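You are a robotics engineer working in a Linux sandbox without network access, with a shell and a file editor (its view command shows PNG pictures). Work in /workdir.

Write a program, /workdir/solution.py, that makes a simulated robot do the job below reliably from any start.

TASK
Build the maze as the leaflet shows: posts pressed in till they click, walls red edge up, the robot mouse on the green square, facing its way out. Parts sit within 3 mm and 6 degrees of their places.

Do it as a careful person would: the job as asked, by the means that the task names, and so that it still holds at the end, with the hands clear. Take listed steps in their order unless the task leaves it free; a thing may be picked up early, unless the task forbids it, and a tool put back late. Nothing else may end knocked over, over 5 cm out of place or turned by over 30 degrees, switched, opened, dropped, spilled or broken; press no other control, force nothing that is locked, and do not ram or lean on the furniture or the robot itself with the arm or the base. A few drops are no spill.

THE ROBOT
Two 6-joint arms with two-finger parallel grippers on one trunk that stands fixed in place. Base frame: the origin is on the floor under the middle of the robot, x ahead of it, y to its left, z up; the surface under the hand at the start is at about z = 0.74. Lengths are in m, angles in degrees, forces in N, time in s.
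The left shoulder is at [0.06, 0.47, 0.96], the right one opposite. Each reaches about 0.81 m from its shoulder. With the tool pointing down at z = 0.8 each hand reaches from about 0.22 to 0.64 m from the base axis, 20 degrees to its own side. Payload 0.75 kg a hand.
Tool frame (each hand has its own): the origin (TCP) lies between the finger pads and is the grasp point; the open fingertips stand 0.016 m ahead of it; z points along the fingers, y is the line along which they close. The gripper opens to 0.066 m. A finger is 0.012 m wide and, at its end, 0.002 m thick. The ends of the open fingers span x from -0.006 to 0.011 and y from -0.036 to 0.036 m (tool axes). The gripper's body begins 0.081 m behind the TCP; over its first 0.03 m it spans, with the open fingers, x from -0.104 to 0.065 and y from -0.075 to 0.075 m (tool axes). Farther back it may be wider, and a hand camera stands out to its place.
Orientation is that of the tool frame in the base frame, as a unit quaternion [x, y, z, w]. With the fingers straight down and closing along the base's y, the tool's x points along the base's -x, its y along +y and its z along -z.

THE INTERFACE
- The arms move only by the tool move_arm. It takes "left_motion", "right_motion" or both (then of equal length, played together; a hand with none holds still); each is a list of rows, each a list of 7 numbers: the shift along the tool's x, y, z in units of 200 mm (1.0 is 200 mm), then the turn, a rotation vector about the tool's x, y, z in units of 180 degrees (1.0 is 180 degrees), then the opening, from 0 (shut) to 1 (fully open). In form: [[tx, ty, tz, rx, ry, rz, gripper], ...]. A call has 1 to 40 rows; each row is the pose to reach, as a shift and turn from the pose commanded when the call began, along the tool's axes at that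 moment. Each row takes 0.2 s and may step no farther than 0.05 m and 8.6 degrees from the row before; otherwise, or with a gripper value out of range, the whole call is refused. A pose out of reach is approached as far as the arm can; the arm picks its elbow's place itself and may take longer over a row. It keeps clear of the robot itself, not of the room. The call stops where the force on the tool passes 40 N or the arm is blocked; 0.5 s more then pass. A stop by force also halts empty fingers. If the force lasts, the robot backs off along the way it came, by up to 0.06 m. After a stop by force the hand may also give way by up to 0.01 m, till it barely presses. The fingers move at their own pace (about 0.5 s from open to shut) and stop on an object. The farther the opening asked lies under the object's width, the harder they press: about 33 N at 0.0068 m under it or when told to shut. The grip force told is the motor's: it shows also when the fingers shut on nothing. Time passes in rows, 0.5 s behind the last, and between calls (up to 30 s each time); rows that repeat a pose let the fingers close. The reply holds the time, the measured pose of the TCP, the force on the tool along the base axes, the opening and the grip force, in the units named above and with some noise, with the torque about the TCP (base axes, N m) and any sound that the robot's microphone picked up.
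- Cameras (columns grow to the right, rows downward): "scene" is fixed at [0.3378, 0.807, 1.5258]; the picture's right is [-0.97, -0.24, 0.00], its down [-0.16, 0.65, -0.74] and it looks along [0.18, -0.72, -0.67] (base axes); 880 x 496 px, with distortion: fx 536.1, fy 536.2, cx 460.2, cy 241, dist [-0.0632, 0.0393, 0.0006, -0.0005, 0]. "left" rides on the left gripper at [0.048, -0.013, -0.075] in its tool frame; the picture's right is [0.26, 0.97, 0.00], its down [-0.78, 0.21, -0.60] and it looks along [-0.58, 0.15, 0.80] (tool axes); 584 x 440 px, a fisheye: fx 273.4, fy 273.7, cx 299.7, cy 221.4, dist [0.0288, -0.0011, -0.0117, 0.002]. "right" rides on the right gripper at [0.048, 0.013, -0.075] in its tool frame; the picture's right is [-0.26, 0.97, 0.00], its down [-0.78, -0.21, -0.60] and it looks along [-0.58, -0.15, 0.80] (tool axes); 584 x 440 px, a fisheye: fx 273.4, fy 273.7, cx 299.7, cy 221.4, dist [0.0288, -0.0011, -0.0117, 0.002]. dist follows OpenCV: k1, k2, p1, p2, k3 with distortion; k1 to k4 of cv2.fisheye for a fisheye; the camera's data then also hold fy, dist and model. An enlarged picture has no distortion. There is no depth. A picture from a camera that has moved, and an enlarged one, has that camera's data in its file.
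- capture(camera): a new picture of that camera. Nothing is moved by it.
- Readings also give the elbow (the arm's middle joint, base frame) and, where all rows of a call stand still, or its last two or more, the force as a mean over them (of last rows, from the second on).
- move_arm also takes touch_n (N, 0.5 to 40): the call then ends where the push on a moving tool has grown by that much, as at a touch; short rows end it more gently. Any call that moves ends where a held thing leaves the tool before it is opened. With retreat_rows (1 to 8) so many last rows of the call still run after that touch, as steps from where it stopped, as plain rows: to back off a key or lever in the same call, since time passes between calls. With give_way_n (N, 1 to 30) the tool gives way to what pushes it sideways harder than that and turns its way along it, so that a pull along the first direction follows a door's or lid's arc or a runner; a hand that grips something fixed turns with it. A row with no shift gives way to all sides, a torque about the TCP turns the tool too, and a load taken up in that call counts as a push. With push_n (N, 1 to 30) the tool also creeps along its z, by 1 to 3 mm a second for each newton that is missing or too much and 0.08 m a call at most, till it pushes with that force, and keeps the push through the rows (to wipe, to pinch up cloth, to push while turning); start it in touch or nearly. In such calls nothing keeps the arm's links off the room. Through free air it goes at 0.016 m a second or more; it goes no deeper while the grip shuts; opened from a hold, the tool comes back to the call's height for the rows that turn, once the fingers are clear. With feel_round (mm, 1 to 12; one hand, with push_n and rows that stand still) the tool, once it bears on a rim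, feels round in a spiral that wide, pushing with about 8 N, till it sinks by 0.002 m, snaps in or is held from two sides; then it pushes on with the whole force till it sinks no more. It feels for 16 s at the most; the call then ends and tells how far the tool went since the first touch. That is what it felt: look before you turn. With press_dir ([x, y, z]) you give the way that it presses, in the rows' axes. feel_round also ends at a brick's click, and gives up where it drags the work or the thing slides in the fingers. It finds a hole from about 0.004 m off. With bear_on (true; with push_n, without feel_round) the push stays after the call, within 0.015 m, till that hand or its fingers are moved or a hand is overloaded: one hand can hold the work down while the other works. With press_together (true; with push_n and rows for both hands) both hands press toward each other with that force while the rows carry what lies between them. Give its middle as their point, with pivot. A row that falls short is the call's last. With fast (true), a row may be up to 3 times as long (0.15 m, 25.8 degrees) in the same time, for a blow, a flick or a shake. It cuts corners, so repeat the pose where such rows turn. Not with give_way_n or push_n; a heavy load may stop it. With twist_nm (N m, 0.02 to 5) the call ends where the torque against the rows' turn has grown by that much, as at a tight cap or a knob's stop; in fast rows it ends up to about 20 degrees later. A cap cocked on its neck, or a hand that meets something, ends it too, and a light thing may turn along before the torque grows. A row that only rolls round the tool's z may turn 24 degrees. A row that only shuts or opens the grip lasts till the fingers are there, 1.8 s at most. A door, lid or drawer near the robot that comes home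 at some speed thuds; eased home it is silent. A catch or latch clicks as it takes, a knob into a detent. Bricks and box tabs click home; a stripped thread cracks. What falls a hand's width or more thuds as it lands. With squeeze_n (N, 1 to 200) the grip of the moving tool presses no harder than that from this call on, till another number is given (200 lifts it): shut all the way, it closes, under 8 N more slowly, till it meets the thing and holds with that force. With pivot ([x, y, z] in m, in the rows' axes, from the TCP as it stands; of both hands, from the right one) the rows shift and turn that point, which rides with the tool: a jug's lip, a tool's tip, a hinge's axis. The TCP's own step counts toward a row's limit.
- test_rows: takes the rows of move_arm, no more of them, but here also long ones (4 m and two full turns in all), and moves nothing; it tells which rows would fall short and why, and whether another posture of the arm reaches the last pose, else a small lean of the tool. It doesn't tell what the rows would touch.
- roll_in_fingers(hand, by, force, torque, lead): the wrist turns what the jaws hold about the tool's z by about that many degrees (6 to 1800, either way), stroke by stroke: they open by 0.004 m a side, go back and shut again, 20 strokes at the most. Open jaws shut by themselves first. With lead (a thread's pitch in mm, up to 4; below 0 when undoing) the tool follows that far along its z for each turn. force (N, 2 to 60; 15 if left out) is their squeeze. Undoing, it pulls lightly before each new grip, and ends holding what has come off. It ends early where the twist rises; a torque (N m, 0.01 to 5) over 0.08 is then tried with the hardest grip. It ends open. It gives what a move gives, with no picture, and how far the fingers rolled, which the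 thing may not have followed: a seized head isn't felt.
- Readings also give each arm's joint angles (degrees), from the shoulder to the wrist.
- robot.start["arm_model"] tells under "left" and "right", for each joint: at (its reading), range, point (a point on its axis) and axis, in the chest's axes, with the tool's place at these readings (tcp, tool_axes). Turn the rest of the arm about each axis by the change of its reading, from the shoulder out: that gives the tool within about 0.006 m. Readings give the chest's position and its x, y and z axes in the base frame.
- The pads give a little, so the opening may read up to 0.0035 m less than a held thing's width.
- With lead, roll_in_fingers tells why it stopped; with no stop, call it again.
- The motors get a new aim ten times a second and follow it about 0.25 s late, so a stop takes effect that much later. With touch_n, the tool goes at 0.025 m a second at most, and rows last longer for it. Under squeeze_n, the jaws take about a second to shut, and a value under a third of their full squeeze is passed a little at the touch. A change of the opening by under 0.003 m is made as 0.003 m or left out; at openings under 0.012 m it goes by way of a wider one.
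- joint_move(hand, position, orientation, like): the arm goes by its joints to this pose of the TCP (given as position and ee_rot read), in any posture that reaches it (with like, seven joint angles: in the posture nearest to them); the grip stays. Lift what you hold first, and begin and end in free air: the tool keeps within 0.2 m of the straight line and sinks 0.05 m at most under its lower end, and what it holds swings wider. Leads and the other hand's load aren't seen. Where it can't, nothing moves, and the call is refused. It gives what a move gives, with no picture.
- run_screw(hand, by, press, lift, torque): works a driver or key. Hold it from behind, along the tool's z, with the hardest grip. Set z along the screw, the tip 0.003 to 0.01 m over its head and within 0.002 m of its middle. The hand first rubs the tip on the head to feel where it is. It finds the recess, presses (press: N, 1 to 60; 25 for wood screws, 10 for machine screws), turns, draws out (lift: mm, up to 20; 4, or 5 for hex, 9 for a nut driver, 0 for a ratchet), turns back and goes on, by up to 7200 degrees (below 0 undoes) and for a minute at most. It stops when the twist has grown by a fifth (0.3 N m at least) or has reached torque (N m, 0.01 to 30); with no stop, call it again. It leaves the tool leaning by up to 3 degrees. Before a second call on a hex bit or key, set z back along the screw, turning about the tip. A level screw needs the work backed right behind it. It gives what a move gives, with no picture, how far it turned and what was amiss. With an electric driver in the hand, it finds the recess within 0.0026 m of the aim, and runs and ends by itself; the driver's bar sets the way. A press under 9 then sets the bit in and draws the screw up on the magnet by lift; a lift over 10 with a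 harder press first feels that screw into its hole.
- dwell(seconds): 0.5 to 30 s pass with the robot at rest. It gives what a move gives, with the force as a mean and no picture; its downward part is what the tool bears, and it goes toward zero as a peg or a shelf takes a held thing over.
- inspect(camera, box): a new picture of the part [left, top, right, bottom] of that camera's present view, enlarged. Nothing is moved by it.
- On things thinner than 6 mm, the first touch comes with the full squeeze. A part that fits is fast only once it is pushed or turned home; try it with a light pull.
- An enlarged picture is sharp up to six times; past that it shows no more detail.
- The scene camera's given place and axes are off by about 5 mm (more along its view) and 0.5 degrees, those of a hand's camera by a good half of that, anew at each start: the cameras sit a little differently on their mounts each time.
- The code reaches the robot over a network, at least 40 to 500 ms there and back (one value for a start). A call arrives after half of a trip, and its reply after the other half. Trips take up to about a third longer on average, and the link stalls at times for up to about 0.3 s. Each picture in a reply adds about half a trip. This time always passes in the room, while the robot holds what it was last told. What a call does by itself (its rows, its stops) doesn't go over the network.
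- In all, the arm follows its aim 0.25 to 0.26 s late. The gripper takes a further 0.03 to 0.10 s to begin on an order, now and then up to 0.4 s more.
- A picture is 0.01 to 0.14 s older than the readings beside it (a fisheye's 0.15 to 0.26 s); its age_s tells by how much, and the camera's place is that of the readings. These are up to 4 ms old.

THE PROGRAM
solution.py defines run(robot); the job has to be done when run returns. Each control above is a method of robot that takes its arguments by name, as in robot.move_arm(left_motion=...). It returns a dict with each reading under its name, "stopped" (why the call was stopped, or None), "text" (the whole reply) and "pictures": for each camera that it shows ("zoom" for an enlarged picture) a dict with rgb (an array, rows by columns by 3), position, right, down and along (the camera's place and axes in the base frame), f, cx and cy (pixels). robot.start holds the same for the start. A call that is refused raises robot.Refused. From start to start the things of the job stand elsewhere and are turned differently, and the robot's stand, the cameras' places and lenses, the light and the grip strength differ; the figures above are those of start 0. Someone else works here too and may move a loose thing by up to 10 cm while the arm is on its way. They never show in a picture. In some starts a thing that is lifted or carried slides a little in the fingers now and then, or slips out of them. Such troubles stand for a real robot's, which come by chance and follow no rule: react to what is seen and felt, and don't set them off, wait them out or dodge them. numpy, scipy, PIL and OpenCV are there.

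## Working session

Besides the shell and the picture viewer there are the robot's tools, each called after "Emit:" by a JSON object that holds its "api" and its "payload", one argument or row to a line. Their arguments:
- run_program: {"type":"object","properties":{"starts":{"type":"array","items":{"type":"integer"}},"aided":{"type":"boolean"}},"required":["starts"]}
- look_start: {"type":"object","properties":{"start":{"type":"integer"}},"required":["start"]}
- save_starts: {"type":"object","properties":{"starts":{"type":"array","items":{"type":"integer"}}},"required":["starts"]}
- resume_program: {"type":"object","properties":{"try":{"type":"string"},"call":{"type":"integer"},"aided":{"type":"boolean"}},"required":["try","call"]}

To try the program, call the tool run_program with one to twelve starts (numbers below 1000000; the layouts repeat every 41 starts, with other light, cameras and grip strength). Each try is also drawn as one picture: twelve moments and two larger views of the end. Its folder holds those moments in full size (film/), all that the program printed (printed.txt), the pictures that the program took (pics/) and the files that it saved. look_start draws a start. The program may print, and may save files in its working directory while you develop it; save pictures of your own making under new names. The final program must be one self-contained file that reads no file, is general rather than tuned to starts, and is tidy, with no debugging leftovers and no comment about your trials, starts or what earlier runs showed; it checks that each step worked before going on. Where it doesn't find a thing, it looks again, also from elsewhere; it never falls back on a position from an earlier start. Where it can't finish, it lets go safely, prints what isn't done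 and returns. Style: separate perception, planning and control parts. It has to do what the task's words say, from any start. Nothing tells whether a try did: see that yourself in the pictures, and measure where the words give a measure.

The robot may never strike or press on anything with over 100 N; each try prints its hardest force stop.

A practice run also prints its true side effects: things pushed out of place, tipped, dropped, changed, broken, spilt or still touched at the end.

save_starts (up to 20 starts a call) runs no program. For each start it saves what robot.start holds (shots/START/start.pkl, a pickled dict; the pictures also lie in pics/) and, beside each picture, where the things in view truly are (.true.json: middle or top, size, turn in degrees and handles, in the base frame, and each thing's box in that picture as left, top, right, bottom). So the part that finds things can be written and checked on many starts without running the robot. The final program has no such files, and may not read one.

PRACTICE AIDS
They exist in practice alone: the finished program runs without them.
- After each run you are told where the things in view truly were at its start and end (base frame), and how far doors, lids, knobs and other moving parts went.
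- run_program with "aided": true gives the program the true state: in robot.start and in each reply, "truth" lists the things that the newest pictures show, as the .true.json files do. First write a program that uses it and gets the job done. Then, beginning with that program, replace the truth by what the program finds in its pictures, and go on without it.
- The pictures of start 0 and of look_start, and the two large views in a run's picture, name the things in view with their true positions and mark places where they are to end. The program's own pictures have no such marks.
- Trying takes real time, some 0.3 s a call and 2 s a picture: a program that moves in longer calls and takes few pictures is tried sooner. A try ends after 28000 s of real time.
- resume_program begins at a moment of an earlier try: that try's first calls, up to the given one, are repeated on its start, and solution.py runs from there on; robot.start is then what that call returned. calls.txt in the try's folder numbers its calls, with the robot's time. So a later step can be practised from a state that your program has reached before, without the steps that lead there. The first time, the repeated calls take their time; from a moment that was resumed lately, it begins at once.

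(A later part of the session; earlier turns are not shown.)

```bash
cd /workdir; cat src/20_vision.py src/25_finders.py
```

```text
# ----------------------------------------------------------------------------
# Perception
# ----------------------------------------------------------------------------

class Lens:
    """Projection of a camera: pinhole, with radial distortion, or fisheye."""

    def __init__(self, picture):
        self.focal = np.array([picture["f"], picture.get("fy", picture["f"])])
        self.centre = np.array([picture["cx"], picture["cy"]])
        self.model = picture.get("model")
        self.dist = picture.get("dist")

    def project(self, points):
        k = self.dist
        if self.model == "fisheye":
            r = np.hypot(points[:, 0], points[:, 1]) + 1e-12
            t = np.arctan2(r, points[:, 2])
            bent = t * np.polyval([k[3], k[2], k[1], k[0], 1], np.minimum(t * t, 2.0))
            return self.centre + self.focal * points[:, :2] * (bent / r)[:, None]
        xy = points[:, :2] / np.maximum(points[:, 2:], 1e-4)
        if self.model:
            xy = xy * np.polyval([k[4], k[1], k[0], 1], np.minimum((xy ** 2).sum(1), 1.5))[:, None]
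        return self.centre + self.focal * xy


class View:
    """A picture together with the pose of the camera that took it."""

    def __init__(self, picture):
        self.lens = Lens(picture)
        self.image = picture["rgb"].astype(np.float32)
        axes = orthonormal([picture["right"], picture["down"], picture["along"]])
        self.told = pose(picture["position"], axes)
        self.pose = self.told
        self.blinds = []

    def pixels(self, points):
        """Where the points lie in the picture, and whether they are in it."""
        local = apply(inv(self.pose), points)
        uv = self.lens.project(local)
        size = np.array(self.image.shape[1::-1])
        inside = (local[:, 2] > 0.01) & (uv > 3).all(1) & (uv < size - 4).all(1)
        if self.lens.model == "fisheye":
            inside &= np.linalg.norm(uv - self.lens.centre, axis=1) < 1.03 * self.lens.focal[0]
        return uv, inside

    def sample(self, uv):
        """Colours at a two-dimensional array of pixel positions."""
        uv = np.clip(uv, -10, 5000).astype(np.float32)
        return cv2.remap(self.image, uv[..., 0], uv[..., 1], cv2.INTER_LINEAR, borderMode=cv2.BORDER_REPLICATE)

    def plan(self, centre, half, step):
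        """The picture laid on a level plane: colours, points and validity."""
        xs, ys = (np.arange(-h, h, step) for h in half)
        points = np.stack(np.meshgrid(xs, ys, [0.0], indexing="ij"), -1)[:, :, 0] + centre
        uv, inside = self.pixels(points.reshape(-1, 3))
        inside = inside.reshape(points.shape[:2])
        return self.sample(uv.reshape(*inside.shape, 2)) * inside[..., None], points, inside


def colour_mask(rgb, colour):
    r, g, b = np.moveaxis(rgb, -1, 0)
    if colour == RED:
        return (r - g > 40) & (g < 0.62 * r) & (g - b < 0.45 * (r - g))
    if colour == GREEN:
        return (g - r > 20) & (r < 0.75 * g) & (g > b)
    if colour == BLUE:
        return (b - r > 35) & (r < 0.65 * b) & (b > g)
    return (g - b > 55) & (b < 0.6 * g) & (r > 0.9 * g) & (g > 0.62 * r)


def hidden(points, eye, solids):
    """Which points lie behind one of the solids, seen from the eye."""
    result = np.zeros(len(points), bool)
    length = np.linalg.norm(eye - points, axis=1)
    for solid in solids:
        near = solid.heights(points) + 0.05 * MM
        rate = solid.heights(eye) + 0.05 * MM - near
        crossing = -near / np.where(np.abs(rate) < 1e-12, 1e-12, rate)
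        enter = np.where(rate < 0, crossing, 0).max(1)
        leave = np.where(rate >= 0, crossing, 1).min(1)
        result |= (leave - np.maximum(enter, 0)) * length > 0.2 * MM
    return result


def find_edges(view, edges, solids, reach):
    """Search across each visible edge sample for the step of its colour.

    Returns the samples' indices, the places and normals of the steps found,
    and how many samples were in sight.
    """
    uv, usable = view.pixels(edges[:, :3])
    index = np.flatnonzero(usable)
    index = index[~hidden(edges[index, :3], view.pose[:3, 3], list(solids) + view.blinds)]
    if not len(index):
        return index, np.zeros((0, 2)), np.zeros((0, 2)), 0
    e, uv = edges[index], uv[index]
    along = unit(view.pixels(e[:, :3] + 1e-4 * e[:, 3:6])[0] - uv)
    inward = view.pixels(e[:, :3] + 1e-4 * e[:, 6:9])[0] - uv
    normal = along[:, ::-1] * [-1, 1]
    normal[(normal * inward).sum(1) < 0] *= -1
    steps = np.arange(-reach - 3, reach + 4)
    across = uv[:, None] + steps[:, None] * normal[:, None]
    profile = sum(view.sample(across + s * along[:, None]) for s in (-1.2, 0, 1.2)) / 3
    slope = 0.7 * (profile[:, 3:-1] - profile[:, 1:-3]) + 0.3 * (profile[:, 4:] - profile[:, :-4])
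    slope = np.where(e[:, 9:].any(1)[:, None], np.einsum("nkc,nc->nk", slope, e[:, 9:]), np.linalg.norm(slope, axis=2))
    before, here, after = slope[:, :-2], slope[:, 1:-1], slope[:, 2:]
    steps = steps[3:-3]
    score = here * ((here >= before) & (here > after)) * (1 - 0.5 * (steps / reach) ** 2)
    n, j = np.arange(len(e)), score.argmax(1)
    a, b, c = before[n, j], here[n, j], after[n, j]
    found = (score[n, j] > 0) & (b > 14)
    offset = steps[j] + 0.5 * (a - c) / np.minimum(a - 2 * b + c, -1e-6)
    return index[found], (uv + offset[:, None] * normal)[found], normal[found], len(e)


def edge_equations(view, points, places, normals, pivot):
    """Pixel misfits, and their change as the points shift and turn about pivot."""
    uv = view.pixels(points)[0]
    slope = np.stack([((view.pixels(points + 1e-5 * d)[0] - uv) * normals).sum(1) for d in np.eye(3)], 1) / 1e-5
    return ((uv - places) * normals).sum(1), np.hstack([slope, np.cross(points - pivot, slope)])


class Fit:
    """A pose from edges, with the number of samples that agree and were in sight."""

    def __init__(self, T, agree, seen, information):
        self.pose, self.agree, self.seen, self.information = T, agree, seen, information
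        self.share = agree / max(seen, 1)


def fit_edges(views, start, model, spread, reaches):
    """Fit the pose of a thing to its edges in the views.

    model(T, eye) gives the thing's edges in its own frame and the solids that
    may hide them; spread is the doubt about start, as shift and turn.
    """
    T, prior = start, np.diag(1 / np.asarray(spread, float) ** 2)
    for reach in reaches:
        matches, seen = [], 0
        for view in views:
            edges, solids = model(T, view.pose[:3, 3])
            index, places, normals, count = find_edges(view, moved(T, edges), solids, reach)
            matches.append((view, edges[index, :3], places, normals))
            seen += count
        for step in range(5):
            parts = [edge_equations(view, apply(T, points), places, normals, T[:3, 3])
                     for view, points, places, normals in matches]
            misfit, J = (np.concatenate(column) for column in zip(*parts))
            scale = max(0.9, 0.5 * reach * 0.8 ** step)
            weight = 1 / (scale ** 2 * (1 + (misfit / scale) ** 2) ** 2)
            information = J.T @ (J * weight[:, None])
            T = nudged(T, -np.linalg.solve(information + prior, J.T @ (weight * misfit) + prior @ gap6(T, start)))
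    return Fit(T, int((np.abs(misfit) < 1.3).sum()), seen, information)


def register(views, solids, shift, turn, reaches):
    """Fit the pose of the camera that took the views to the board's edges."""
    camera = views[0].pose
    edges = moved(inv(camera), BOARD_EDGES)

    def model(T, eye):
        return edges, placed(T @ inv(camera), solids)

    fit = fit_edges(views, camera, model, [shift] * 3 + [turn] * 3, reaches)
    fit.pose = camera @ inv(fit.pose) @ camera
    return fit


def guess_board(view, table_height):
    """Rough poses of the board in the view's frame, from its colours, best first."""
    step = 5 * MM
    centre = view.pose[:3, 3] * [1, 1, 0] + (table_height - TABLE) * EZ
    layers = []
    for colour, z, weight in ((RED, HEIGHT, 2.0), (GREEN, 0, 1.0), (GOLD, 0, 1.0)):
        rgb, points, _ = view.plan(centre + z * EZ, (0.8, 0.8), step)
        mask = cv2.GaussianBlur(colour_mask(rgb, colour).astype(np.float32), (0, 0), 2.0)
        layers.append((mask, BOARD_EDGES[(BOARD_EDGES[:, 9:] == colour).all(1), :3], weight))
    guesses, half = [], 50
    for yaw in np.arange(-180, 180, 5) * DEG:
        score = 0
        for mask, outline, weight in layers:
            template = np.zeros((2 * half + 1,) * 2, np.float32)
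            cells = np.round(apply(upright((0, 0, 0), yaw), outline)[:, :2] / step).astype(int) + half
            np.add.at(template, tuple(cells.T), weight / len(cells))
            score = score + cv2.matchTemplate(mask, template, cv2.TM_CCORR)
        i, j = np.unravel_index(score.argmax(), score.shape)
        guesses.append((score[i, j], upright(points[i + half, j + half], yaw)))
    return [T for _, T in sorted(guesses, key=lambda guess: -guess[0])[:3]]


def fit_part(kind, view, starts, spread, solids, reach):
    """The best fit of a part from several starting poses, searching reach metres around."""
    def model(T, eye):
        return kind.edges(apply(inv(T), eye)), placed(T, kind.solids) + solids

    eye, middle = view.pose[:3, 3], apply(starts[0], kind.middle)
    between = np.linspace(eye, middle, 30)
    solids = [solid for solid in solids if solid.heights(between).max(1).min() < 60 * MM]
    scale = view.lens.focal[0] / np.linalg.norm(eye - middle)
    reaches = [int(np.clip(share * reach * scale, 3, 24)) for share in (1, 0.5, 0.25, 0.1)]
    best = None
    for start in starts:
        fit = fit_edges([view], start, model, spread, reaches)
        if best is None or fit.agree > best.agree:
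            best = fit
        if best.share > 0.85:
            break
    return best


def scattered(T, spread, count):
    """The pose and others around it."""
    offsets = np.random.default_rng(0).normal(size=(count - 1, 6)) * spread
    return [T] + [nudged(T, offset) for offset in offsets]


def convincing(fit):
    return fit.agree >= 20 and fit.share > 0.5


def standing_parts(kind, view, centre, solids):
    """Fits of the upright parts of a kind around the centre, from patches of their colour."""
    level, step = (0.0 if kind.pegged else TABLE), 1.5 * MM
    rgb, points, _ = view.plan(np.r_[centre[:2], level + kind.mark[2]], (0.25, 0.25), step)
    mask = cv2.morphologyEx(colour_mask(rgb, kind.colour).astype(np.uint8), cv2.MORPH_CLOSE, np.ones((3, 3)))
    count, labels = cv2.connectedComponents(mask)
    fits = []
    for label in range(1, count):
        patch = points[labels == label]
        if len(patch) < 25:
            continue
        variances, axes = np.linalg.eigh(np.cov(patch[:, :2].T))
        width, length = np.sqrt(12 * variances)
        if not (0.5 * kind.patch[0] < length < 1.7 * kind.patch[0] and 0.5 * kind.patch[1] < width < 1.9 * kind.patch[1]):
            continue
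        yaws = {WALL: [np.arctan2(axes[1, 1], axes[0, 1])], MOUSE: np.arange(0, 360, 15) * DEG,
                POST: np.array([0, 22, 45, 67]) * DEG, BEACON: [0.0]}[kind]
        starts = [T for yaw in yaws for T in scattered(upright(patch.mean(0), yaw) @ pose(-kind.mark),
                                                       RESTING * [1, 1, 0, 0, 0, 0], 24 // len(yaws))]
        if distances(apply(starts[0], kind.middle)[None], solids, 10 * MM)[0] < 5 * MM:
            continue
        fit = fit_part(kind, view, starts, RESTING, solids, 6 * MM)
        fit = fit_part(kind, view, scattered(fit.pose, 0.3 * RESTING, 4), RESTING, solids, 3 * MM)
        trace('  spot', kind.name, fit.pose[:3, 3] / MM, yaw_of(fit.pose) / DEG, fit.agree, fit.seen)  # dbg
        if convincing(fit):
            fits.append(fit)
    return fits


RESTING = np.array([5 * MM, 5 * MM, 1.5 * MM, 0.4 * DEG, 0.4 * DEG, 6 * DEG])
HELD = np.array([4 * MM, 1 * MM, 4 * MM, 2 * DEG, 10 * DEG, 2 * DEG])


def held_part(kind, view, mount, fingers, expected):
    """The pose of a part in the tool frame: it may have slid or swung between the pads."""
    camera, blinds = view.pose, view.blinds
    view.pose, view.blinds = mount, fingers
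    fit = fit_part(kind, view, scattered(expected, 0.25 * HELD, 6), HELD, [], 3 * MM)
    for size in (1, 2.5):
        if fit.share < 0.7:
            swings = np.random.default_rng(1).normal(size=(int(24 * size), 3)) * [3 * MM, 3 * MM, 12 * DEG] * size
            starts = [pose(PINCH + [x, 0, z], rot(angle * EY)) @ pose(-PINCH) @ expected for x, z, angle in swings]
            other = fit_part(kind, view, starts, HELD, [], 5 * MM)
            fit = max(fit, other, key=lambda f: f.agree * f.share)
    view.pose, view.blinds = camera, blinds
    return fit


class Part:
    """One part of the kit, as last seen."""

    def __init__(self, kind):
        self.kind = kind
        self.pose = None
        self.hand, self.held, self.width = None, None, 0.0
        self.built = False

    def solids(self):
        if self.hand:
            return placed(self.hand.tool @ self.held, self.kind.solids)
        return [] if self.pose is None else placed(self.pose, self.kind.solids)


class Scene:
    """What is known of the table."""

    def __init__(self):
        self.parts = [Part(kind) for kind in KINDS for _ in range(kind.count)]
        leaflet = [(x + 0.45 * z, y, z) for x in (0.18, 0.3) for y in (-0.19, 0.19) for z in (TABLE, 0.26)]
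        self.fixtures = RIM_SOLIDS + [box((-900, 900), (-900, 900), (-100, -12)),
                                      box((-150, 150), (-205, 205), (-12, 0)), Solid(leaflet)]

    def solids(self, without=None):
        return self.fixtures + [solid for part in self.parts if part is not without for solid in part.solids()]

    def missing(self):
        return [part for part in self.parts if part.pose is None and not part.hand]

    def discover(self, view, centre):
        """Take in the missing parts that stand in the view."""
        for kind in KINDS:
            missing = [part for part in self.missing() if part.kind is kind]
            fits = standing_parts(kind, view, centre, self.solids()) if missing else []
            for part, fit in zip(missing, sorted(fits, key=lambda fit: -fit.agree)):
                part.pose = upright(np.r_[fit.pose[:2, 3], 0.0 if kind.pegged else TABLE], yaw_of(fit.pose))
                if kind.pegged:
                    self.fixtures.append(box((-28, 28), (-28, 28), (-12, 0)).at(part.pose))
```

```bash
cd /workdir; cat src/30_arm.py src/40_plan.py
```

```text
# ----------------------------------------------------------------------------
# Arm model: kinematics, calibrated against the board
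# ----------------------------------------------------------------------------

JOINTS = [0, 1, 3, 4, 5, 6]


class Chain:
    """Kinematics of one arm in the base frame, by its motors' readings."""

    def __init__(self, model, chest):
        self.rest = np.radians(model["at"])[JOINTS]
        self.points = apply(chest, np.array(model["point"])[JOINTS])
        self.axes = unit(np.array(model["axis"])[JOINTS] @ chest[:3, :3].T)
        self.tool = chest @ pose(model["tcp"], orthonormal(model["tool_axes"]))
        self.low, self.high = np.radians(model["range"])[JOINTS].T

    def forward(self, q):
        """The tool's pose and its Jacobian."""
        T, axes, points = np.eye(4), [], []
        for axis, point, angle in zip(self.axes, self.points, q - self.rest):
            axes.append(T[:3, :3] @ axis)
            points.append(apply(T, point))
            R = rot(axis * angle)
            T = T @ pose(point - R @ point, R)
        T = T @ self.tool
        return T, np.vstack([np.cross(axes, T[:3, 3] - points).T, np.transpose(axes)])

    def inverse(self, poses):
        """Joint angles for an array of tool poses, elbow up; NaN where out of reach."""
        shoulder, elbow, wrist = self.points[[1, 2, 4]]
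        upper, fore = np.linalg.norm(elbow - shoulder), np.linalg.norm(wrist - elbow)
        reach = poses[:, :3, 3] - np.linalg.norm(self.tool[:3, 3] - wrist) * poses[:, :3, 2] - shoulder
        length = np.linalg.norm(reach, axis=1)
        slope = np.arccos(reach[:, 2] / length)
        with np.errstate(invalid="ignore"):
            lift = slope - np.arccos((length ** 2 + upper ** 2 - fore ** 2) / (2 * length * upper))
            pitch = slope + np.arccos((length ** 2 + fore ** 2 - upper ** 2) / (2 * length * fore))
        swing = np.arctan2(reach[:, 1], reach[:, 0])
        lift -= self.rest[2] - np.arccos(unit(elbow - shoulder) @ unit(wrist - elbow))
        R = Rotation.from_euler("ZY", np.nan_to_num(np.c_[swing, pitch])).as_matrix().transpose(0, 2, 1) @ poses[:, :3, :3]
        hand = np.sign(self.axes[0, 2])
        return np.c_[hand * swing, lift, pitch - lift, hand * np.arctan2(R[:, 1, 2], R[:, 0, 2]),
                     np.arccos(np.clip(R[:, 2, 2], -1, 1)), hand * np.arctan2(R[:, 2, 1], -R[:, 2, 0])]

    def angles(self, T, near, precision):
        """Joint angles from a pose reading and the coarser joint readings."""
        q, weight = near.copy(), 1 / np.r_[[0.12 * MM] * 3, [precision] * 3]
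        for _ in range(2):
            F, J = self.forward(q)
            A = np.vstack([J * weight[:, None], np.eye(6) / (0.1 * DEG)])
            q += np.linalg.lstsq(A, np.r_[gap6(T, F) * weight, (near - q) / (0.1 * DEG)], rcond=None)[0]
        return q


class Calibration:
    """Where the tool and its camera truly are in the board frame.

    The unknowns are the joints' offsets, the camera's seat on the hand and
    the base's place in the board frame.
    """

    DOUBT = np.r_[np.array([1, 1, 1, 4, 4, 4]) * DEG, [4 * MM] * 3, [0.4 * DEG] * 3,
                  [50 * MM] * 3, 0.3 * DEG, 0.3 * DEG, 10 * DEG]
    PLAY = np.array([0.08, 0.04, 0.06, 0.1, 0.1, 0.1]) * DEG

    def __init__(self, chain, mount):
        self.chain, self.told_mount = chain, mount
        self.sightings = []
        self.restart(np.eye(4))

    def restart(self, base):
        self.first_base, self.values = base, np.zeros(18)
        self.sightings.clear()
        self._unpack()

    def _unpack(self):
        self.offsets = self.values[:6]
        self.mount = self.told_mount @ exp6(self.values[6:12])
        self.base = exp6(self.values[12:]) @ self.first_base
        self.local = np.zeros(6)

    def forward(self, q):
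        T, J = self.chain.forward(q + self.offsets + self.local)
        return self.base @ T, np.kron(np.eye(2), self.base[:3, :3]) @ J

    def tool(self, q):
        return self.forward(q)[0]

    def inverse(self, poses):
        q = self.chain.inverse(inv(self.base) @ poses) - self.offsets - self.local
        return wrap(q)

    def camera(self, q):
        return self.tool(q) @ self.mount

    def _camera_equations(self, q, fit):
        tool, J = self.forward(q)
        camera = tool @ self.mount
        lever = np.eye(6)
        lever[:3, 3:] = np.cross(np.eye(3), camera[:3, 3] - tool[:3, 3]).T
        about_origin = np.eye(6)
        about_origin[:3, 3:] = np.cross(np.eye(3), camera[:3, 3]).T
        joints = lever @ J
        noise = 4 * np.linalg.inv(fit.information + 1e-3 * np.eye(6)) + (joints * self.PLAY ** 2) @ joints.T
        slopes = np.hstack([joints, np.kron(np.eye(2), camera[:3, :3]), about_origin])
        return gap6(fit.pose, camera), slopes, np.linalg.inv(noise)

    def add(self, q, fit):
        """Take in a sighting of the board and solve for the unknowns anew."""
        self.sightings.append((q, fit))
        for _ in range(4 if len(self.sightings) < 10 else 1):
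            self._unpack()
            A, b = np.diag(1 / self.DOUBT ** 2), -self.values / self.DOUBT ** 2
            for sighting in self.sightings:
                gap, slopes, weight = self._camera_equations(*sighting)
                weight = weight / (1 + gap @ weight @ gap / 60) if len(self.sightings) > 4 else weight
                A, b = A + slopes.T @ weight @ slopes, b + slopes.T @ weight @ gap
            self.values = self.values + np.linalg.solve(A, b)
        self._unpack()
        gap, slopes, weight = self._camera_equations(q, fit)
        self.local = self.PLAY ** 2 * (slopes[:, :6].T @ weight @ gap)

    def solve(self, goal, q, low, high, lever=0.05):
        """Joint angles within bounds that come nearest to the goal, and the gap left."""
        weight = np.r_[1, 1, 1, [lever] * 3]
        q = np.clip(q, low, high)
        for _ in range(40):
            T, J = self.forward(q)
            gap = gap6(goal, T)
            J, free = J * weight[:, None], np.ones(6, bool)
            for _ in range(2):
                A = J * free
                step = np.linalg.solve(A.T @ A + 2e-6 * np.eye(6), A.T @ (gap * weight))
                free &= ~(((q <= low) & (step < 0)) | ((q >= high) & (step > 0)))
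            if np.abs(step).max() < 1e-5:
                break
            q = np.clip(q + step * min(1, 0.4 / np.abs(step).max()), low, high)
        return q, gap


# ----------------------------------------------------------------------------
# Planning
# ----------------------------------------------------------------------------

RELAY_COST, HANDOVER_COST = 5.0, 9.0
GAP = 7 * MM
HOVER = 40 * MM


class Shape:
    """The room that a hand takes up, in its tool frame."""

    def __init__(self, side):
        tip, root = box((-2.5, 9), (0, 2.5), (16, 17)), box((-33, 35), (6.5, 28), (-58, -57))
        finger = np.where(np.arange(8)[:, None] % 2, tip.corners, root.corners)
        blocks = [(finger * [1, s, 1], s, (7, 2, 15)) for s in (1, -1)]
        blocks += [(slab(profile, ys), 0, counts) for profile, ys, counts in (
            ([(-22, -104), (-22, -72), (22, -104), (22, -72)], (-75, 75), (3, 9, 2)),
            ([(42, -82), (55, -69), (54, -94), (66, -81)], (-13 * side - 11, -13 * side + 11), (3, 3, 3)),
            ([(-111, -114), (-99, -91), (-50, -146), (-36, -122)], (-24, 24), (6, 4, 3)),
            ([(-35, -230), (-35, -104), (35, -230), (35, -104)], (-40, 40), (3, 3, 5)))]
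        skins = [skin(corners, counts) for corners, _, counts in blocks]
        self.blocks = [(Solid(corners), s) for corners, s, _ in blocks]
        self.points = np.vstack(skins)
        self.sides = np.concatenate([np.full(len(points), block[1]) for points, block in zip(skins, blocks)])
        self.margins = np.clip(0.05 * (PINCH[2] - self.points[:, 2]), 0, 6 * MM)

    def solids(self, tool, opening):
        return [solid.at(tool @ pose(side * opening / 2 * EY)) for solid, side in self.blocks]

    def clearance(self, tools, openings, solids, limit=16 * MM):
        """For each pose of the tool, how far the hand keeps from the solids."""
        spread = np.multiply.outer(np.broadcast_to(openings, len(tools)) / 2, self.sides)
        points = self.points @ tools[:, :3, :3].transpose(0, 2, 1) + tools[:, None, :3, 3]
        points += spread[..., None] * tools[:, None, :3, 1]
        gaps = distances(points.reshape(-1, 3), solids, limit).reshape(len(tools), len(self.points))
        return (gaps - self.margins).min(1)


class Place:
    """Where a part may be put.

    The part meets its seat when it is still entry above T.  Each stop is a
    pose, seen from T, in which it may be let go, with the cost of doing so.
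    """

    def __init__(self, T, entry=0.0, stops=()):
        self.pose, self.entry = T, entry
        self.stops = stops or [(np.eye(4), 0.0)]


def tilted(height, tilt, pivot):
    """A part raised by some millimetres and tilted by some degrees about a point on its axis."""
    return pose((height + pivot) * MM * EZ, rot(np.array(tilt) * DEG)) @ pose(-pivot * MM * EZ)


def hole(point, kind):
    """A peg slides in by itself once it is in the hole, a round one even if it leans."""
    stops = [(pose(1.5 * MM * EZ), 0.0), (pose(4 * MM * EZ), 1.5)]
    if kind is BEACON:
        stops += [(tilted(5.5, angle * EY, -7), 2 + (angle / 5) ** 2) for angle in (-10, -7, -4, 0, 4, 7, 10)]
    return Place(pose(point), kind.peg, stops)


def slots(T):
    """A wall slides home by itself, so it may be let go early, even a little tilted."""
    stops = [(pose(height * MM * EZ), height / 30) for height in (0, 10, 20, 28)]
    stops += [(tilted(31, angle * EX, 6), 1.5 + (angle / 6) ** 2) for angle in (-12, -10, -7, -4, 4, 7, 10, 12)]
    return Place(T, HEIGHT, stops)


class Options:
    """The cheapest way found so far to use each of a number of grasps."""

    def __init__(self, count):
        self.costs = np.full(count, np.inf)
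        self.tools, self.parts = np.zeros((count, 4, 4)), np.zeros((count, 4, 4))
        self.openings = np.zeros(count)

    def consider(self, hand, solids, T, tools, openings, costs):
        """Weigh these poses of the tool, for a part at T."""
        index = np.flatnonzero(costs < self.costs)
        costs = costs[index] + effort(hand, tools[index], pose(HOVER * EZ) @ tools[index])
        index, costs = index[costs < self.costs[index]], costs[costs < self.costs[index]]
        costs = costs + crowding(hand.shape.clearance(tools[index], openings[index], solids))
        index, costs = index[costs < self.costs[index]], costs[costs < self.costs[index]]
        self.costs[index], self.parts[index] = costs, T
        self.tools[index], self.openings[index] = tools[index], openings[index]


def strain(hand, q):
    """How bad a posture is: near the end of a joint's range, or with a straight wrist."""
    lift, elbow, roll, bend, spin = np.degrees(q[..., 1:]).T
    fine = ((q > hand.low) & (q < hand.high)).all(-1) & (lift < 68.3) & (bend > 18) & (elbow < 150)
    cost = ((np.maximum(lift - 50, 0) / 10) ** 2 + (np.maximum(40 - bend, 0) / 12) ** 2
            + (np.maximum(bend - 105, 0) / 10) ** 2 + (roll / 140) ** 4 + (spin / 150) ** 4)
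    return np.where(fine, cost, np.inf)


def effort(hand, tools, approaches):
    """The strain of going from each approach to its pose of the tool."""
    if not len(tools):
        return np.zeros(0)
    q, before = hand.model.inverse(tools), hand.model.inverse(approaches)
    smooth = (np.abs(q - before) < 35 * DEG).all(1)
    return np.where(smooth, np.maximum(strain(hand, q), strain(hand, before)), np.inf)


def crowding(gaps):
    return np.where(gaps > 1.5 * MM, (np.maximum(6 * MM - gaps, 0) / (2.5 * MM)) ** 2, np.inf)


def sight(tools):
    """A hand's camera sees a thing and its seat best when the hand leans forward a little."""
    lean = np.degrees(np.arctan2(-tools[:, 2, 0], -tools[:, 2, 2]))
    return (np.maximum(15 - lean, 0) / 25) ** 2 + (np.maximum(lean - 35, 0) / 25) ** 2


def ways_to_take(hand, kind, T, solids, free):
    """How the hand can pick up a part at T.

    A part that stands free turns into the grip, so the hand may come askew.
    """
    options = Options(len(kind.grasps))
    solids = solids + placed(T, kind.solids)
    skews = [(0, 0)] + [(axis, sign * size) for size in (10, 20, 30, 38) for sign in (1, -1) for axis in (0, 1)] * free
    for (axis, angle), twin in itertools.product(skews, kind.twins):
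        tools = T @ twin @ kind.grasps
        pinches = tools[:, :3, 3] + tools[:, :3, :3] @ PINCH
        about = unit(np.cross(tools[:, :3, 1], EZ)) if axis else np.tile(EZ, (len(tools), 1))
        tools[:, :3, :3] = Rotation.from_rotvec(about * angle * DEG).as_matrix() @ tools[:, :3, :3]
        tools[:, :3, 3] = pinches - tools[:, :3, :3] @ PINCH
        openings = kind.widths + 2 * GAP + 36 * MM * abs(np.sin(angle * DEG))
        costs = np.where(tools[:, 2, 2] < -0.3, kind.risks + 0.5 * sight(tools) + (angle / 11) ** 2, np.inf)
        options.consider(hand, solids, T @ twin, tools, openings, costs)
    return options


def ways_to_put(hand, kind, place, solids, grasps, widths):
    """How the hand can put the part down, for each of the grasps."""
    options = Options(len(grasps))
    for (stop, cost), twin in itertools.product(place.stops, kind.twins):
        T = place.pose @ twin @ stop
        tools = T @ grasps
        costs = np.where(tools[:, 2, 2] < -0.3, cost + sight(tools), np.inf)
        options.consider(hand, solids, T, tools, widths + 10 * MM, costs)
    return options


class Route:
    """The ways to get a part of some kind to its goal.

    No hand reaches both sides of the table, and few grasps suit both ends of
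    a way, so the part may be set down at a relay or handed over in the air.
    """

    def __init__(self, hands, kind, goal, relays, meetings, solids):
        self.hands, self.kind, self.solids, self.meetings = hands, kind, solids, meetings
        self.places = [goal] + relays
        puts = {hand: np.array([ways_to_put(hand, kind, place, solids, kind.grasps, kind.widths).costs
                                for place in self.places]) for hand in hands}
        takes = {hand: np.array([ways_to_take(hand, kind, place.pose, solids, False).costs for place in relays])
                 for hand in hands if relays}
        self.onward = np.r_[0, [np.inf] * len(relays)]
        for _ in range(3):
            self.values = {hand: (puts[hand] + self.onward[:, None]).min(0) for hand in hands}
            if relays:
                self.onward[1:] = RELAY_COST + np.min([takes[hand] + self.values[hand] for hand in hands], axis=(0, 2))

    def pick(self, choices):
        """The best of the choices, each a hand and its options, and the grasp's number."""
        ranks = [(options.costs + self.values[hand], n) for n, (hand, options) in enumerate(choices)]
        costs, n = min(ranks, key=lambda rank: rank[0].min())
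        if np.isfinite(costs.min()):
            return n, costs.argmin()
        trials = sorted((cost, n, k) for n, (_, options) in enumerate(choices)
                        for k, cost in enumerate(options.costs) if np.isfinite(cost))
        for depth, count in ((1, 400), (2, 12)):
            ranks = [(cost + self.handover(choices[n][0], self.kind.grasps[k], self.kind.widths[k], depth)[0], n, k)
                     for cost, n, k in trials[::max(1, len(trials) // count)]]
            if ranks and np.isfinite(min(ranks)[0]):
                return min(ranks)[1:]
        raise Trouble(f"no hand can take the {self.kind.name} to its place")

    def put(self, hand, grasp, width):
        """The best place for a part that is held: cost, place, the part's pose and the opening."""
        ways = [ways_to_put(hand, self.kind, place, self.solids, grasp[None], np.array([width])) for place in self.places]
        costs = np.array([way.costs[0] for way in ways]) + self.onward
        n = costs.argmin()
        return costs[n], self.places[n], ways[n].parts[0], ways[n].openings[0]

    def handover(self, giver, grasp, width, depth):
        """The best handover: cost, the part's pose, the taker's grasp and its width."""
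        kind, taker = self.kind, giver.other
        grasps = (kind.twins[:, None] @ kind.grasps).reshape(-1, 4, 4)
        widths = np.tile(kind.widths, len(kind.twins))
        costs = np.tile(kind.risks + (self.values[taker] if depth == 1 else 0), len(kind.twins))
        facing = grasps[:, :3, 2] @ grasp[:3, 2]
        index = np.flatnonzero(np.isfinite(costs) & (facing < 0.45))
        held = giver.shape.solids(grasp, width + 2 * GAP)
        costs = costs[index] + crowding(taker.shape.clearance(grasps[index], widths[index] + 2 * GAP, held))
        costs += crowding(taker.shape.clearance(grasps[index], widths[index] + 2 * GAP, kind.solids) + 2 * MM)
        back = pose(-HOVER * EZ)
        poses = self.meetings @ pose(-kind.middle)
        giving = effort(giver, poses @ grasp, poses @ grasp @ back)
        poses, giving = poses[np.isfinite(giving)], giving[np.isfinite(giving)]
        best = (np.inf, None, None, None)
        order = costs.argsort()[:np.isfinite(costs).sum()]
        for n in order[:12] if depth == 1 else order[::max(1, len(order) // 25)]:
            new, cost = grasps[index[n]], costs[n] + HANDOVER_COST
            if cost >= best[0]:
                break
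            if depth > 1:
                cost += self.handover(taker, new, widths[index[n]], depth - 1)[0]
            totals = cost + giving + effort(taker, poses @ new, poses @ new @ back)
            near = totals.argsort()[:min(30, (totals < best[0]).sum())]
            for hand, tools in ((giver, poses[near] @ grasp), (taker, poses[near] @ new)):
                totals[near] += crowding(hand.shape.clearance(tools, FULL_OPENING, self.solids, 40 * MM) - 25 * MM)
            if len(near) and totals[near].min() < best[0]:
                best = (totals[near].min(), poses[near[totals[near].argmin()]], new, widths[index[n]])
        return best


def meeting_poses(points):
    turns = Rotation.random(700, random_state=1).as_matrix()
    return np.array([pose(point, turn) for point in points for turn in turns])


def way_to_press(hands, point, solids):
    """The hand, and its pose with the shut fingertips on the point."""
    tools = np.array([tool_pose((0, 0, 0), heading * DEG, lean * DEG)
                      for heading in range(-90, 91, 15) for lean in range(10, 61, 5)])
    tools[:, :3, 3] = point - tools[:, :3, :3] @ FINGERTIP
    costs = np.array([effort(hand, tools, pose(HOVER * EZ) @ tools) + sight(tools)
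                      + crowding(hand.shape.clearance(pose(5 * MM * EZ) @ tools, 0.0, solids)) for hand in hands])
    n, k = np.unravel_index(costs.argmin(), costs.shape)
    if not np.isfinite(costs[n, k]):
        raise Trouble("no hand can press there")
    return hands[n], tools[k]


def way_to_see(hand, point, distance, solids, heading=None):
    """A posture in which the hand's camera looks down on the point, past the fingers."""
    headings = np.arange(-180, 180, 15) * DEG
    tools = np.array([tool_pose((0, 0, 0), angle, lean * DEG) for angle in headings for lean in range(-10, 51, 10)])
    rays = tools[:, :3, :3] @ rot(-12 * DEG * EY)[:, 2]
    tools[:, :3, 3] = point - distance * rays - tools[:, :3, :3] @ hand.model.mount[:3, 3]
    q = hand.model.inverse(tools)
    costs = strain(hand, q) + 8 * (1 + rays[:, 2]) + 0.3 * np.abs(q - hand.q).sum(1)
    if heading is not None:
        costs += 6 * (1 - unit(rays[:, :2]) @ [np.cos(heading), np.sin(heading)]) + 10 * np.maximum(-0.9 - rays[:, 2], 0)
    costs = np.nan_to_num(costs, nan=np.inf, posinf=np.inf) + crowding(hand.shape.clearance(tools, FULL_OPENING, solids, 30 * MM) - 15 * MM)
    return q[costs.argmin()] if np.isfinite(costs.min()) else None


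def way_there(hand, goal, solids, load):
    """Joint positions that lead to the goal with the hand and its load clear of everything."""
    def lifted(q, height):
        above = hand.model.inverse(raised(hand.model.tool(q), height)[None])[0]
        return np.r_[above[:3], q[3:]] if np.isfinite(above).all() else q - [0, height / 0.6, 0, 0, 0, 0]

    best = (-np.inf, None)
    for via, height in itertools.product(([], [hand.home]), np.array([0, 30, 60, 100, 160]) * MM):
        corners = [hand.q, lifted(hand.q, height)] + via + [lifted(goal, height), goal]
        pace = np.array([1.5, 1.5, 2, 4, 4, 6]) * DEG
        path = np.vstack([np.linspace(a, b, 2 + int(np.abs((b - a) / pace).max())) for a, b in zip(corners, corners[1:])])
        tools = np.array([hand.model.tool(q) for q in path])
        gaps = hand.shape.clearance(tools, hand.opening, solids, 30 * MM)
        if load is not None:
            points = load @ tools[:, :3, :3].transpose(0, 2, 1) + tools[:, None, :3, 3]
            gaps = np.minimum(gaps, distances(points.reshape(-1, 3), solids, 30 * MM).reshape(len(path), -1).min(1))
        covered = np.r_[0, np.cumsum(np.linalg.norm(np.diff(tools[:, :3, 3], axis=0), axis=1))]
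        needed = np.minimum(gaps[0] + 0.2 * covered, gaps[-1] + 0.2 * (covered[-1] - covered)) - 2 * MM
        spare = (gaps - np.minimum(needed, 20 * MM)).min()
        if spare > best[0]:
            best = (spare, corners[1:] if height or via else [goal])
        if spare >= 0:
            break
    if best[0] < -8 * MM:
        raise Trouble(f"the {hand.name} hand has no free way")
    return best[1]
```

```bash
cd /workdir; cat src/50_control.py
```

```text
# ----------------------------------------------------------------------------
# Control
# ----------------------------------------------------------------------------

FULL_OPENING = 66 * MM
ONWARD = np.array([0, 1, -1.5, 0, 0.5, 0]) * DEG
SLANT = 0.15
CUBE = np.array(list(itertools.product(np.linspace(-1, 1, 17), repeat=3)))


class Friction:
    """A joint moves only once its aim leads it by its sag plus or minus its drag.

    Both grow with the weight's lever.  Each turn of the tool leaves the motors'
    aims a little off; that offset is learnt anew from the moves that follow.
    """

    SAG = np.array([0, 2.4, 1.85, 2.5, 1.2, 0]) * DEG
    DRAG = np.array([0.26, 0, 0.42, 0.2, 0.18, 0.2]) * DEG
    LOAD_DRAG = np.array([0, 1.35, 0, 0, 0, 0]) * DEG
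    STIFFNESS = np.array([1.4, 4.4, 4.0, 0.4, 1.5, 0.3]) / DEG

    def __init__(self, chain):
        self.chain, self.offset = chain, np.zeros(6)

    def band(self, q, fine=True):
        """Sag and drag in a posture."""
        levers = self.chain.forward(q)[1][2]
        return self.SAG * levers + fine * self.offset, self.DRAG + self.LOAD_DRAG * np.abs(levers)

    def follow(self, q, aims, fine=True):
        sag, drag = self.band(q, fine)
        return np.clip(q, aims - sag - drag, aims - sag + drag)

    def learn(self, before, aims, after, turned):
        q = before
        for aim in aims:
            q = self.follow(q, aim, not turned)
        if turned:
            self.offset = (q - after) * [0, 1, 1, 1, 1, 1]
            return
        sag, drag = self.band(after)
        lead, step = aims[-1] - after - sag, after - before
        edge = np.where(np.abs(step) > 0.4 * drag, np.sign(step) * drag, np.clip(lead, -drag, drag))
        self.offset[1:] += 0.6 * (lead - edge)[1:]


class Hand:
    """One arm with its gripper and camera, steered joint by joint."""

    def __init__(self, robot, name):
        start = robot.start
        self.robot, self.name = robot, name
        self.side = 1 if name == "left" else -1
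        chest = pose(start["chest position"], orthonormal(start["chest axes"]))
        self.chain = Chain(start["arm_model"][name], chest)
        self.low = self.chain.low + np.array([5, 5, 20, 8, 113, 8]) * DEG
        self.high = self.chain.high - np.array([5, 1, 10, 8, 6, 8]) * DEG
        self.read(start)
        picture = start["pictures"][name]
        self.lens, self.picture_size = Lens(picture), np.array(picture["rgb"].shape[1::-1])
        self.model = Calibration(self.chain, inv(self.told) @ View(picture).told)
        self.friction, self.shape = Friction(self.chain), Shape(self.side)
        self.home = np.array([10, -5, 105, 0, 70, 0]) * DEG
        self.other, self.clicked = None, False
        self.opening = FULL_OPENING
        self.aim = self.q.copy()

    def read(self, reply):
        def value(key):
            return reply[f"{self.name}_{key}"]

        self.reply = reply
        self.told = pose(value("position"), Rotation.from_quat(value("ee_rot")).as_matrix())
        self.q = self.chain.angles(self.told, np.radians(value("joint angles"))[JOINTS], 0.06 * DEG)
        self.width = value("grip_width")
        self.force = np.array(reply.get(f"{self.name}_mean force", value("force")))

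    @property
    def tool(self):
        return self.model.tool(self.q)

    def solve(self, goal, near=None):
        return self.model.solve(goal, self.q if near is None else near, self.low, self.high)

    def jump(self, T):
        """Go to a pose in the base frame; this also fixes what the arm is told."""
        self.read(self.robot.joint_move(hand=self.name, position=T[:3, 3].tolist(),
                                        orientation=Rotation.from_matrix(T[:3, :3]).as_quat().tolist()))
        self.aim = self.q.copy()
        for _ in range(4):
            F, J = self.chain.forward(self.aim)
            self.aim += np.linalg.solve(J, gap6(T, F))

    def play(self, aims, pace=0.04, rest=0, free=True, **options):
        """Lead the joints through the aims, in rows of at most pace metres."""
        steps, q = [], self.aim
        for aim in aims:
            aim = np.clip(aim, self.low - 6 * DEG, self.high + 0.9 * DEG)
            count = 1
            while True:
                path = np.linspace(q, aim, count + 1)
                poses = [self.chain.forward(p)[0] for p in path]
                gaps = np.array([gap6(a, b) for a, b in zip(poses, poses[1:])])
                excess = max(np.linalg.norm(gaps[:, :3], axis=1).max() / pace,
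                             np.linalg.norm(gaps[:, 3:], axis=1).max() / min(8.3 * DEG, pace / 0.2))
                if excess <= 1:
                    break
                count = max(count + 1, int(count * excess))
            steps += list(path[1:])
            q = aim
        steps += steps[-1:] * rest
        for first in range(0, len(steps), 40):
            batch, before = steps[first:first + 40], self.q
            command = self.chain.forward(self.aim)[0]
            rows = [np.r_[log6(inv(command) @ self.chain.forward(aim)[0]) / np.repeat([0.2, np.pi], 3),
                          self.opening / FULL_OPENING].tolist() for aim in batch]
            reply = self.robot.move_arm(**{f"{self.name}_motion": rows}, **options)
            self.read(reply)
            self.aim = batch[-1]
            keep('move', (self.name, before, self.q, np.array(batch), np.array(self.friction.band(self.q)), self.force, free, self.friction.offset.copy(), rows[-1], self.width))  # dbg
            self.clicked |= "snap" in str(reply.get("heard"))
            if reply["stopped"] or "out of reach" in reply["text"]:
                self.jump(self.told)
                raise Trouble(f"the {self.name} arm was held up: {reply['stopped'] or 'out of reach'}")
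            if free:
                self.friction.learn(before, batch, self.q, np.abs(np.array(rows)[:, 3:6]).max() > 3e-4)

    def travel(self, path, pace=0.04, rest=0):
        """Go through joint positions without looking at the result."""
        aims, q = [], self.q
        for goal in path:
            sag, drag = self.friction.band(goal, False)
            aims.append(goal + sag + drag * np.tanh((goal - q) / (0.3 * DEG)))
            q = goal
        self.play(aims, pace, rest)

    def shifted(self, step):
        """The aims after the first three joints' step, with the tool's turn kept."""
        command, aim = self.chain.forward(self.aim)[0], self.aim + np.r_[step, 0, 0, 0]
        for _ in range(3):
            F, J = self.chain.forward(aim)
            aim[3:] += np.linalg.solve(J[3:, 3:], gap6(command, F)[3:])
        return aim

    def bearings(self, point):
        """Axes at a point: away from the shoulder, sideways and up."""
        out = unit((point - apply(self.model.base, self.chain.points[1])) * [1, 1, 0])
        return np.array([out, np.cross(EZ, out), EZ])

    def steer(self, point, goal, onward=False, **options):
        """Shift the command, without turning it, so that a point on the tool comes to the goal.

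        Onward, shoulder and elbow keep to the way that takes the hand out and
        down: they have no slack to take up, so the point goes straight.
        """
        T, J = self.model.forward(self.q)
        here = apply(T, point)
        effect = J[:3] + np.cross(J[3:].T, here - T[:3, 3]).T
        K = self.chain.forward(self.aim)[1]
        linked = np.vstack([np.eye(3), -np.linalg.solve(K[3:, 3:], K[3:, :3])])
        sag, drag = self.friction.band(self.q)
        weights = self.bearings(here).T * [0.6, 1, 0.5]
        best, span = np.zeros(3), 2.5 * DEG + 6 * np.linalg.norm(goal - here)
        for _ in range(4):
            trials = best + span * CUBE
            aims = self.aim + trials @ linked.T
            ends = self.friction.follow(self.q, aims)
            misses = (here + (ends - self.q) @ effect.T - goal) @ weights
            slack = 0.5 * onward * (drag - np.sign(ONWARD) * (aims - ends - sag))[:, 1:3]
            best = trials[(np.hstack([misses, slack, 0.03 * trials]) ** 2).sum(1).argmin()]
            span /= 4
        self.play([self.shifted(best)], rest=int(np.abs(best).max() > 1.5 * DEG), **options)

    def grip(self, opening, **options):
        self.opening = opening
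        self.play([self.aim], rest=1, free=False, **options)

    def miss(self, point, goal):
        """Where a point on the tool is, seen from the goal: outward, sideways and up."""
        return self.bearings(goal) @ (apply(self.tool, point) - goal)

    def settle(self, point, goal, tolerance, tries=6):
        """Steer until a point on the tool is near enough to the goal."""
        for _ in range(tries):
            trace('   miss', self.miss(point, goal) / MM)  # dbg
            if np.linalg.norm(self.miss(point, goal)) < tolerance:
                return
            self.steer(point, goal)

    def descend(self, point, goal, tolerance):
        """Bring a point on the tool down to the goal, slanting onward all the way."""
        axes = self.bearings(goal)
        out, _, height = self.miss(point, goal)
        trace('   from', self.miss(point, goal) / MM)  # dbg
        if out > 0.5 * MM:
            height = max(height, 12 * MM)
            self.steer(point, goal + [-3 * MM - SLANT * height, 0, height + 3 * MM] @ axes)
            trace('   back', self.miss(point, goal) / MM)  # dbg
        while height > 0:
            height = max(0.5 * height - 1.5 * MM, 0)
            self.steer(point, goal + [-SLANT * height, 0, height] @ axes, True)
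            trace('   down', height / MM, self.miss(point, goal) / MM)  # dbg
        for _ in range(3):
            out, side, height = self.miss(point, goal)
            if abs(side) < tolerance and out > -1.5 * MM and height < 1.5 * MM:
                break
            self.steer(point, goal + [max(out, 0), 0, min(height, 0)] @ axes, True)
            trace('   fix', self.miss(point, goal) / MM)  # dbg

    def feel_in(self, point, mouth):
        """Drag a point outward over the mouth of a hole, bearing lightly, till it drops in."""
        axes = self.bearings(mouth)
        target, before = np.array([-2 * MM, 0]), self.miss(point, mouth)[2]
        for _ in range(12):
            self.steer(point, mouth + np.r_[target, min(before, 0) - 2.5 * MM] @ axes, True, free=False)
            miss = self.miss(point, mouth)
            trace('   feel', target / MM, miss / MM, axes @ self.force)  # dbg
            if miss[2] < -2.8 * MM:
                return True
            sinking = miss[2] < min(before, 0) - 0.5 * MM
            target = miss[:2] if sinking else np.array([max(target[0], miss[0] - 0.5 * MM) + 1 * MM, 0])
            before = miss[2]
            if target[0] > 3.5 * MM:
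                break
        return False

    def sink(self, point, level, stride):
        """Lower a guided point straight down to a level.  Returns how far above it that ends."""
        stalls, here = 0, apply(self.tool, point)
        while here[2] > level + 0.7 * MM and stalls < 3:
            before = here[2]
            self.steer(point, np.r_[here[:2], max(here[2] - stride, level) - stalls * 3 * MM], True, free=False)
            here = apply(self.tool, point)
            stalls += here[2] > before - 0.7 * MM
            trace('   sink', (here - [0, 0, level]) / MM, self.force)  # dbg
            if here[2] < level + 2 * MM and stalls:
                break
        return here[2] - level

    def draw(self, point, heights):
        """Lift a guided point straight up, in steps."""
        start = apply(self.tool, point)
        for height in heights:
            self.steer(point, start + height * EZ, free=False)
            trace('   draw', self.miss(point, start) / MM, self.force)  # dbg

    def glide(self, goal, pace=0.02, rest=0):
        """Move the tool to the goal along a straight line."""
        start, q, path = self.tool, self.q, []
        gap = gap6(goal, start)
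        count = 1 + int(max(np.linalg.norm(gap[:3]) / 0.02, np.linalg.norm(gap[3:]) / 0.1))
        for share in np.arange(1, count + 1) / count:
            q = self.solve(nudged(start, share * gap), q)[0]
            path.append(q)
        self.travel(path, pace, rest)

    def turn(self, point, twist):
        """Turn the tool about a point on it."""
        command, J = self.chain.forward(self.aim)
        twist = self.model.base[:3, :3].T @ twist
        step = np.linalg.solve(J, np.r_[np.cross(command[:3, :3] @ point, twist), twist])
        self.play([self.aim + step])

    def push(self, point, force, q):
        """Lead the joints beyond q by as much as makes the point press with the force."""
        T, J = self.model.forward(q)
        effect = J[:3] + np.cross(J[3:].T, T[:3, :3] @ point).T
        lead, (sag, drag) = effect.T @ force / Friction.STIFFNESS, self.friction.band(q)
        self.play([q + sag + lead + drag * np.tanh(3 * lead / drag)], 0.01, 1, False)

    def picture(self, point=None, half=150):
        """A picture from this hand's camera, enlarged around the point if one is given."""
        if point is None:
            view = View(self.robot.capture(camera=self.name)["pictures"][self.name])
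        else:
            centre = self.lens.project(apply(inv(self.model.camera(self.q)), point)[None])[0]
            centre = np.clip(centre, half, self.picture_size - half)
            window = [int(v) for v in np.r_[centre - half, centre + half]]
            view = View(self.robot.inspect(camera=self.name, box=window)["pictures"]["zoom"])
        self.q = self.chain.angles(view.told @ inv(self.model.told_mount), self.q, 0.03 * DEG)
        view.pose = self.model.camera(self.q)
        view.blinds = self.shape.solids(self.tool, self.width)[:2]
        return view
```

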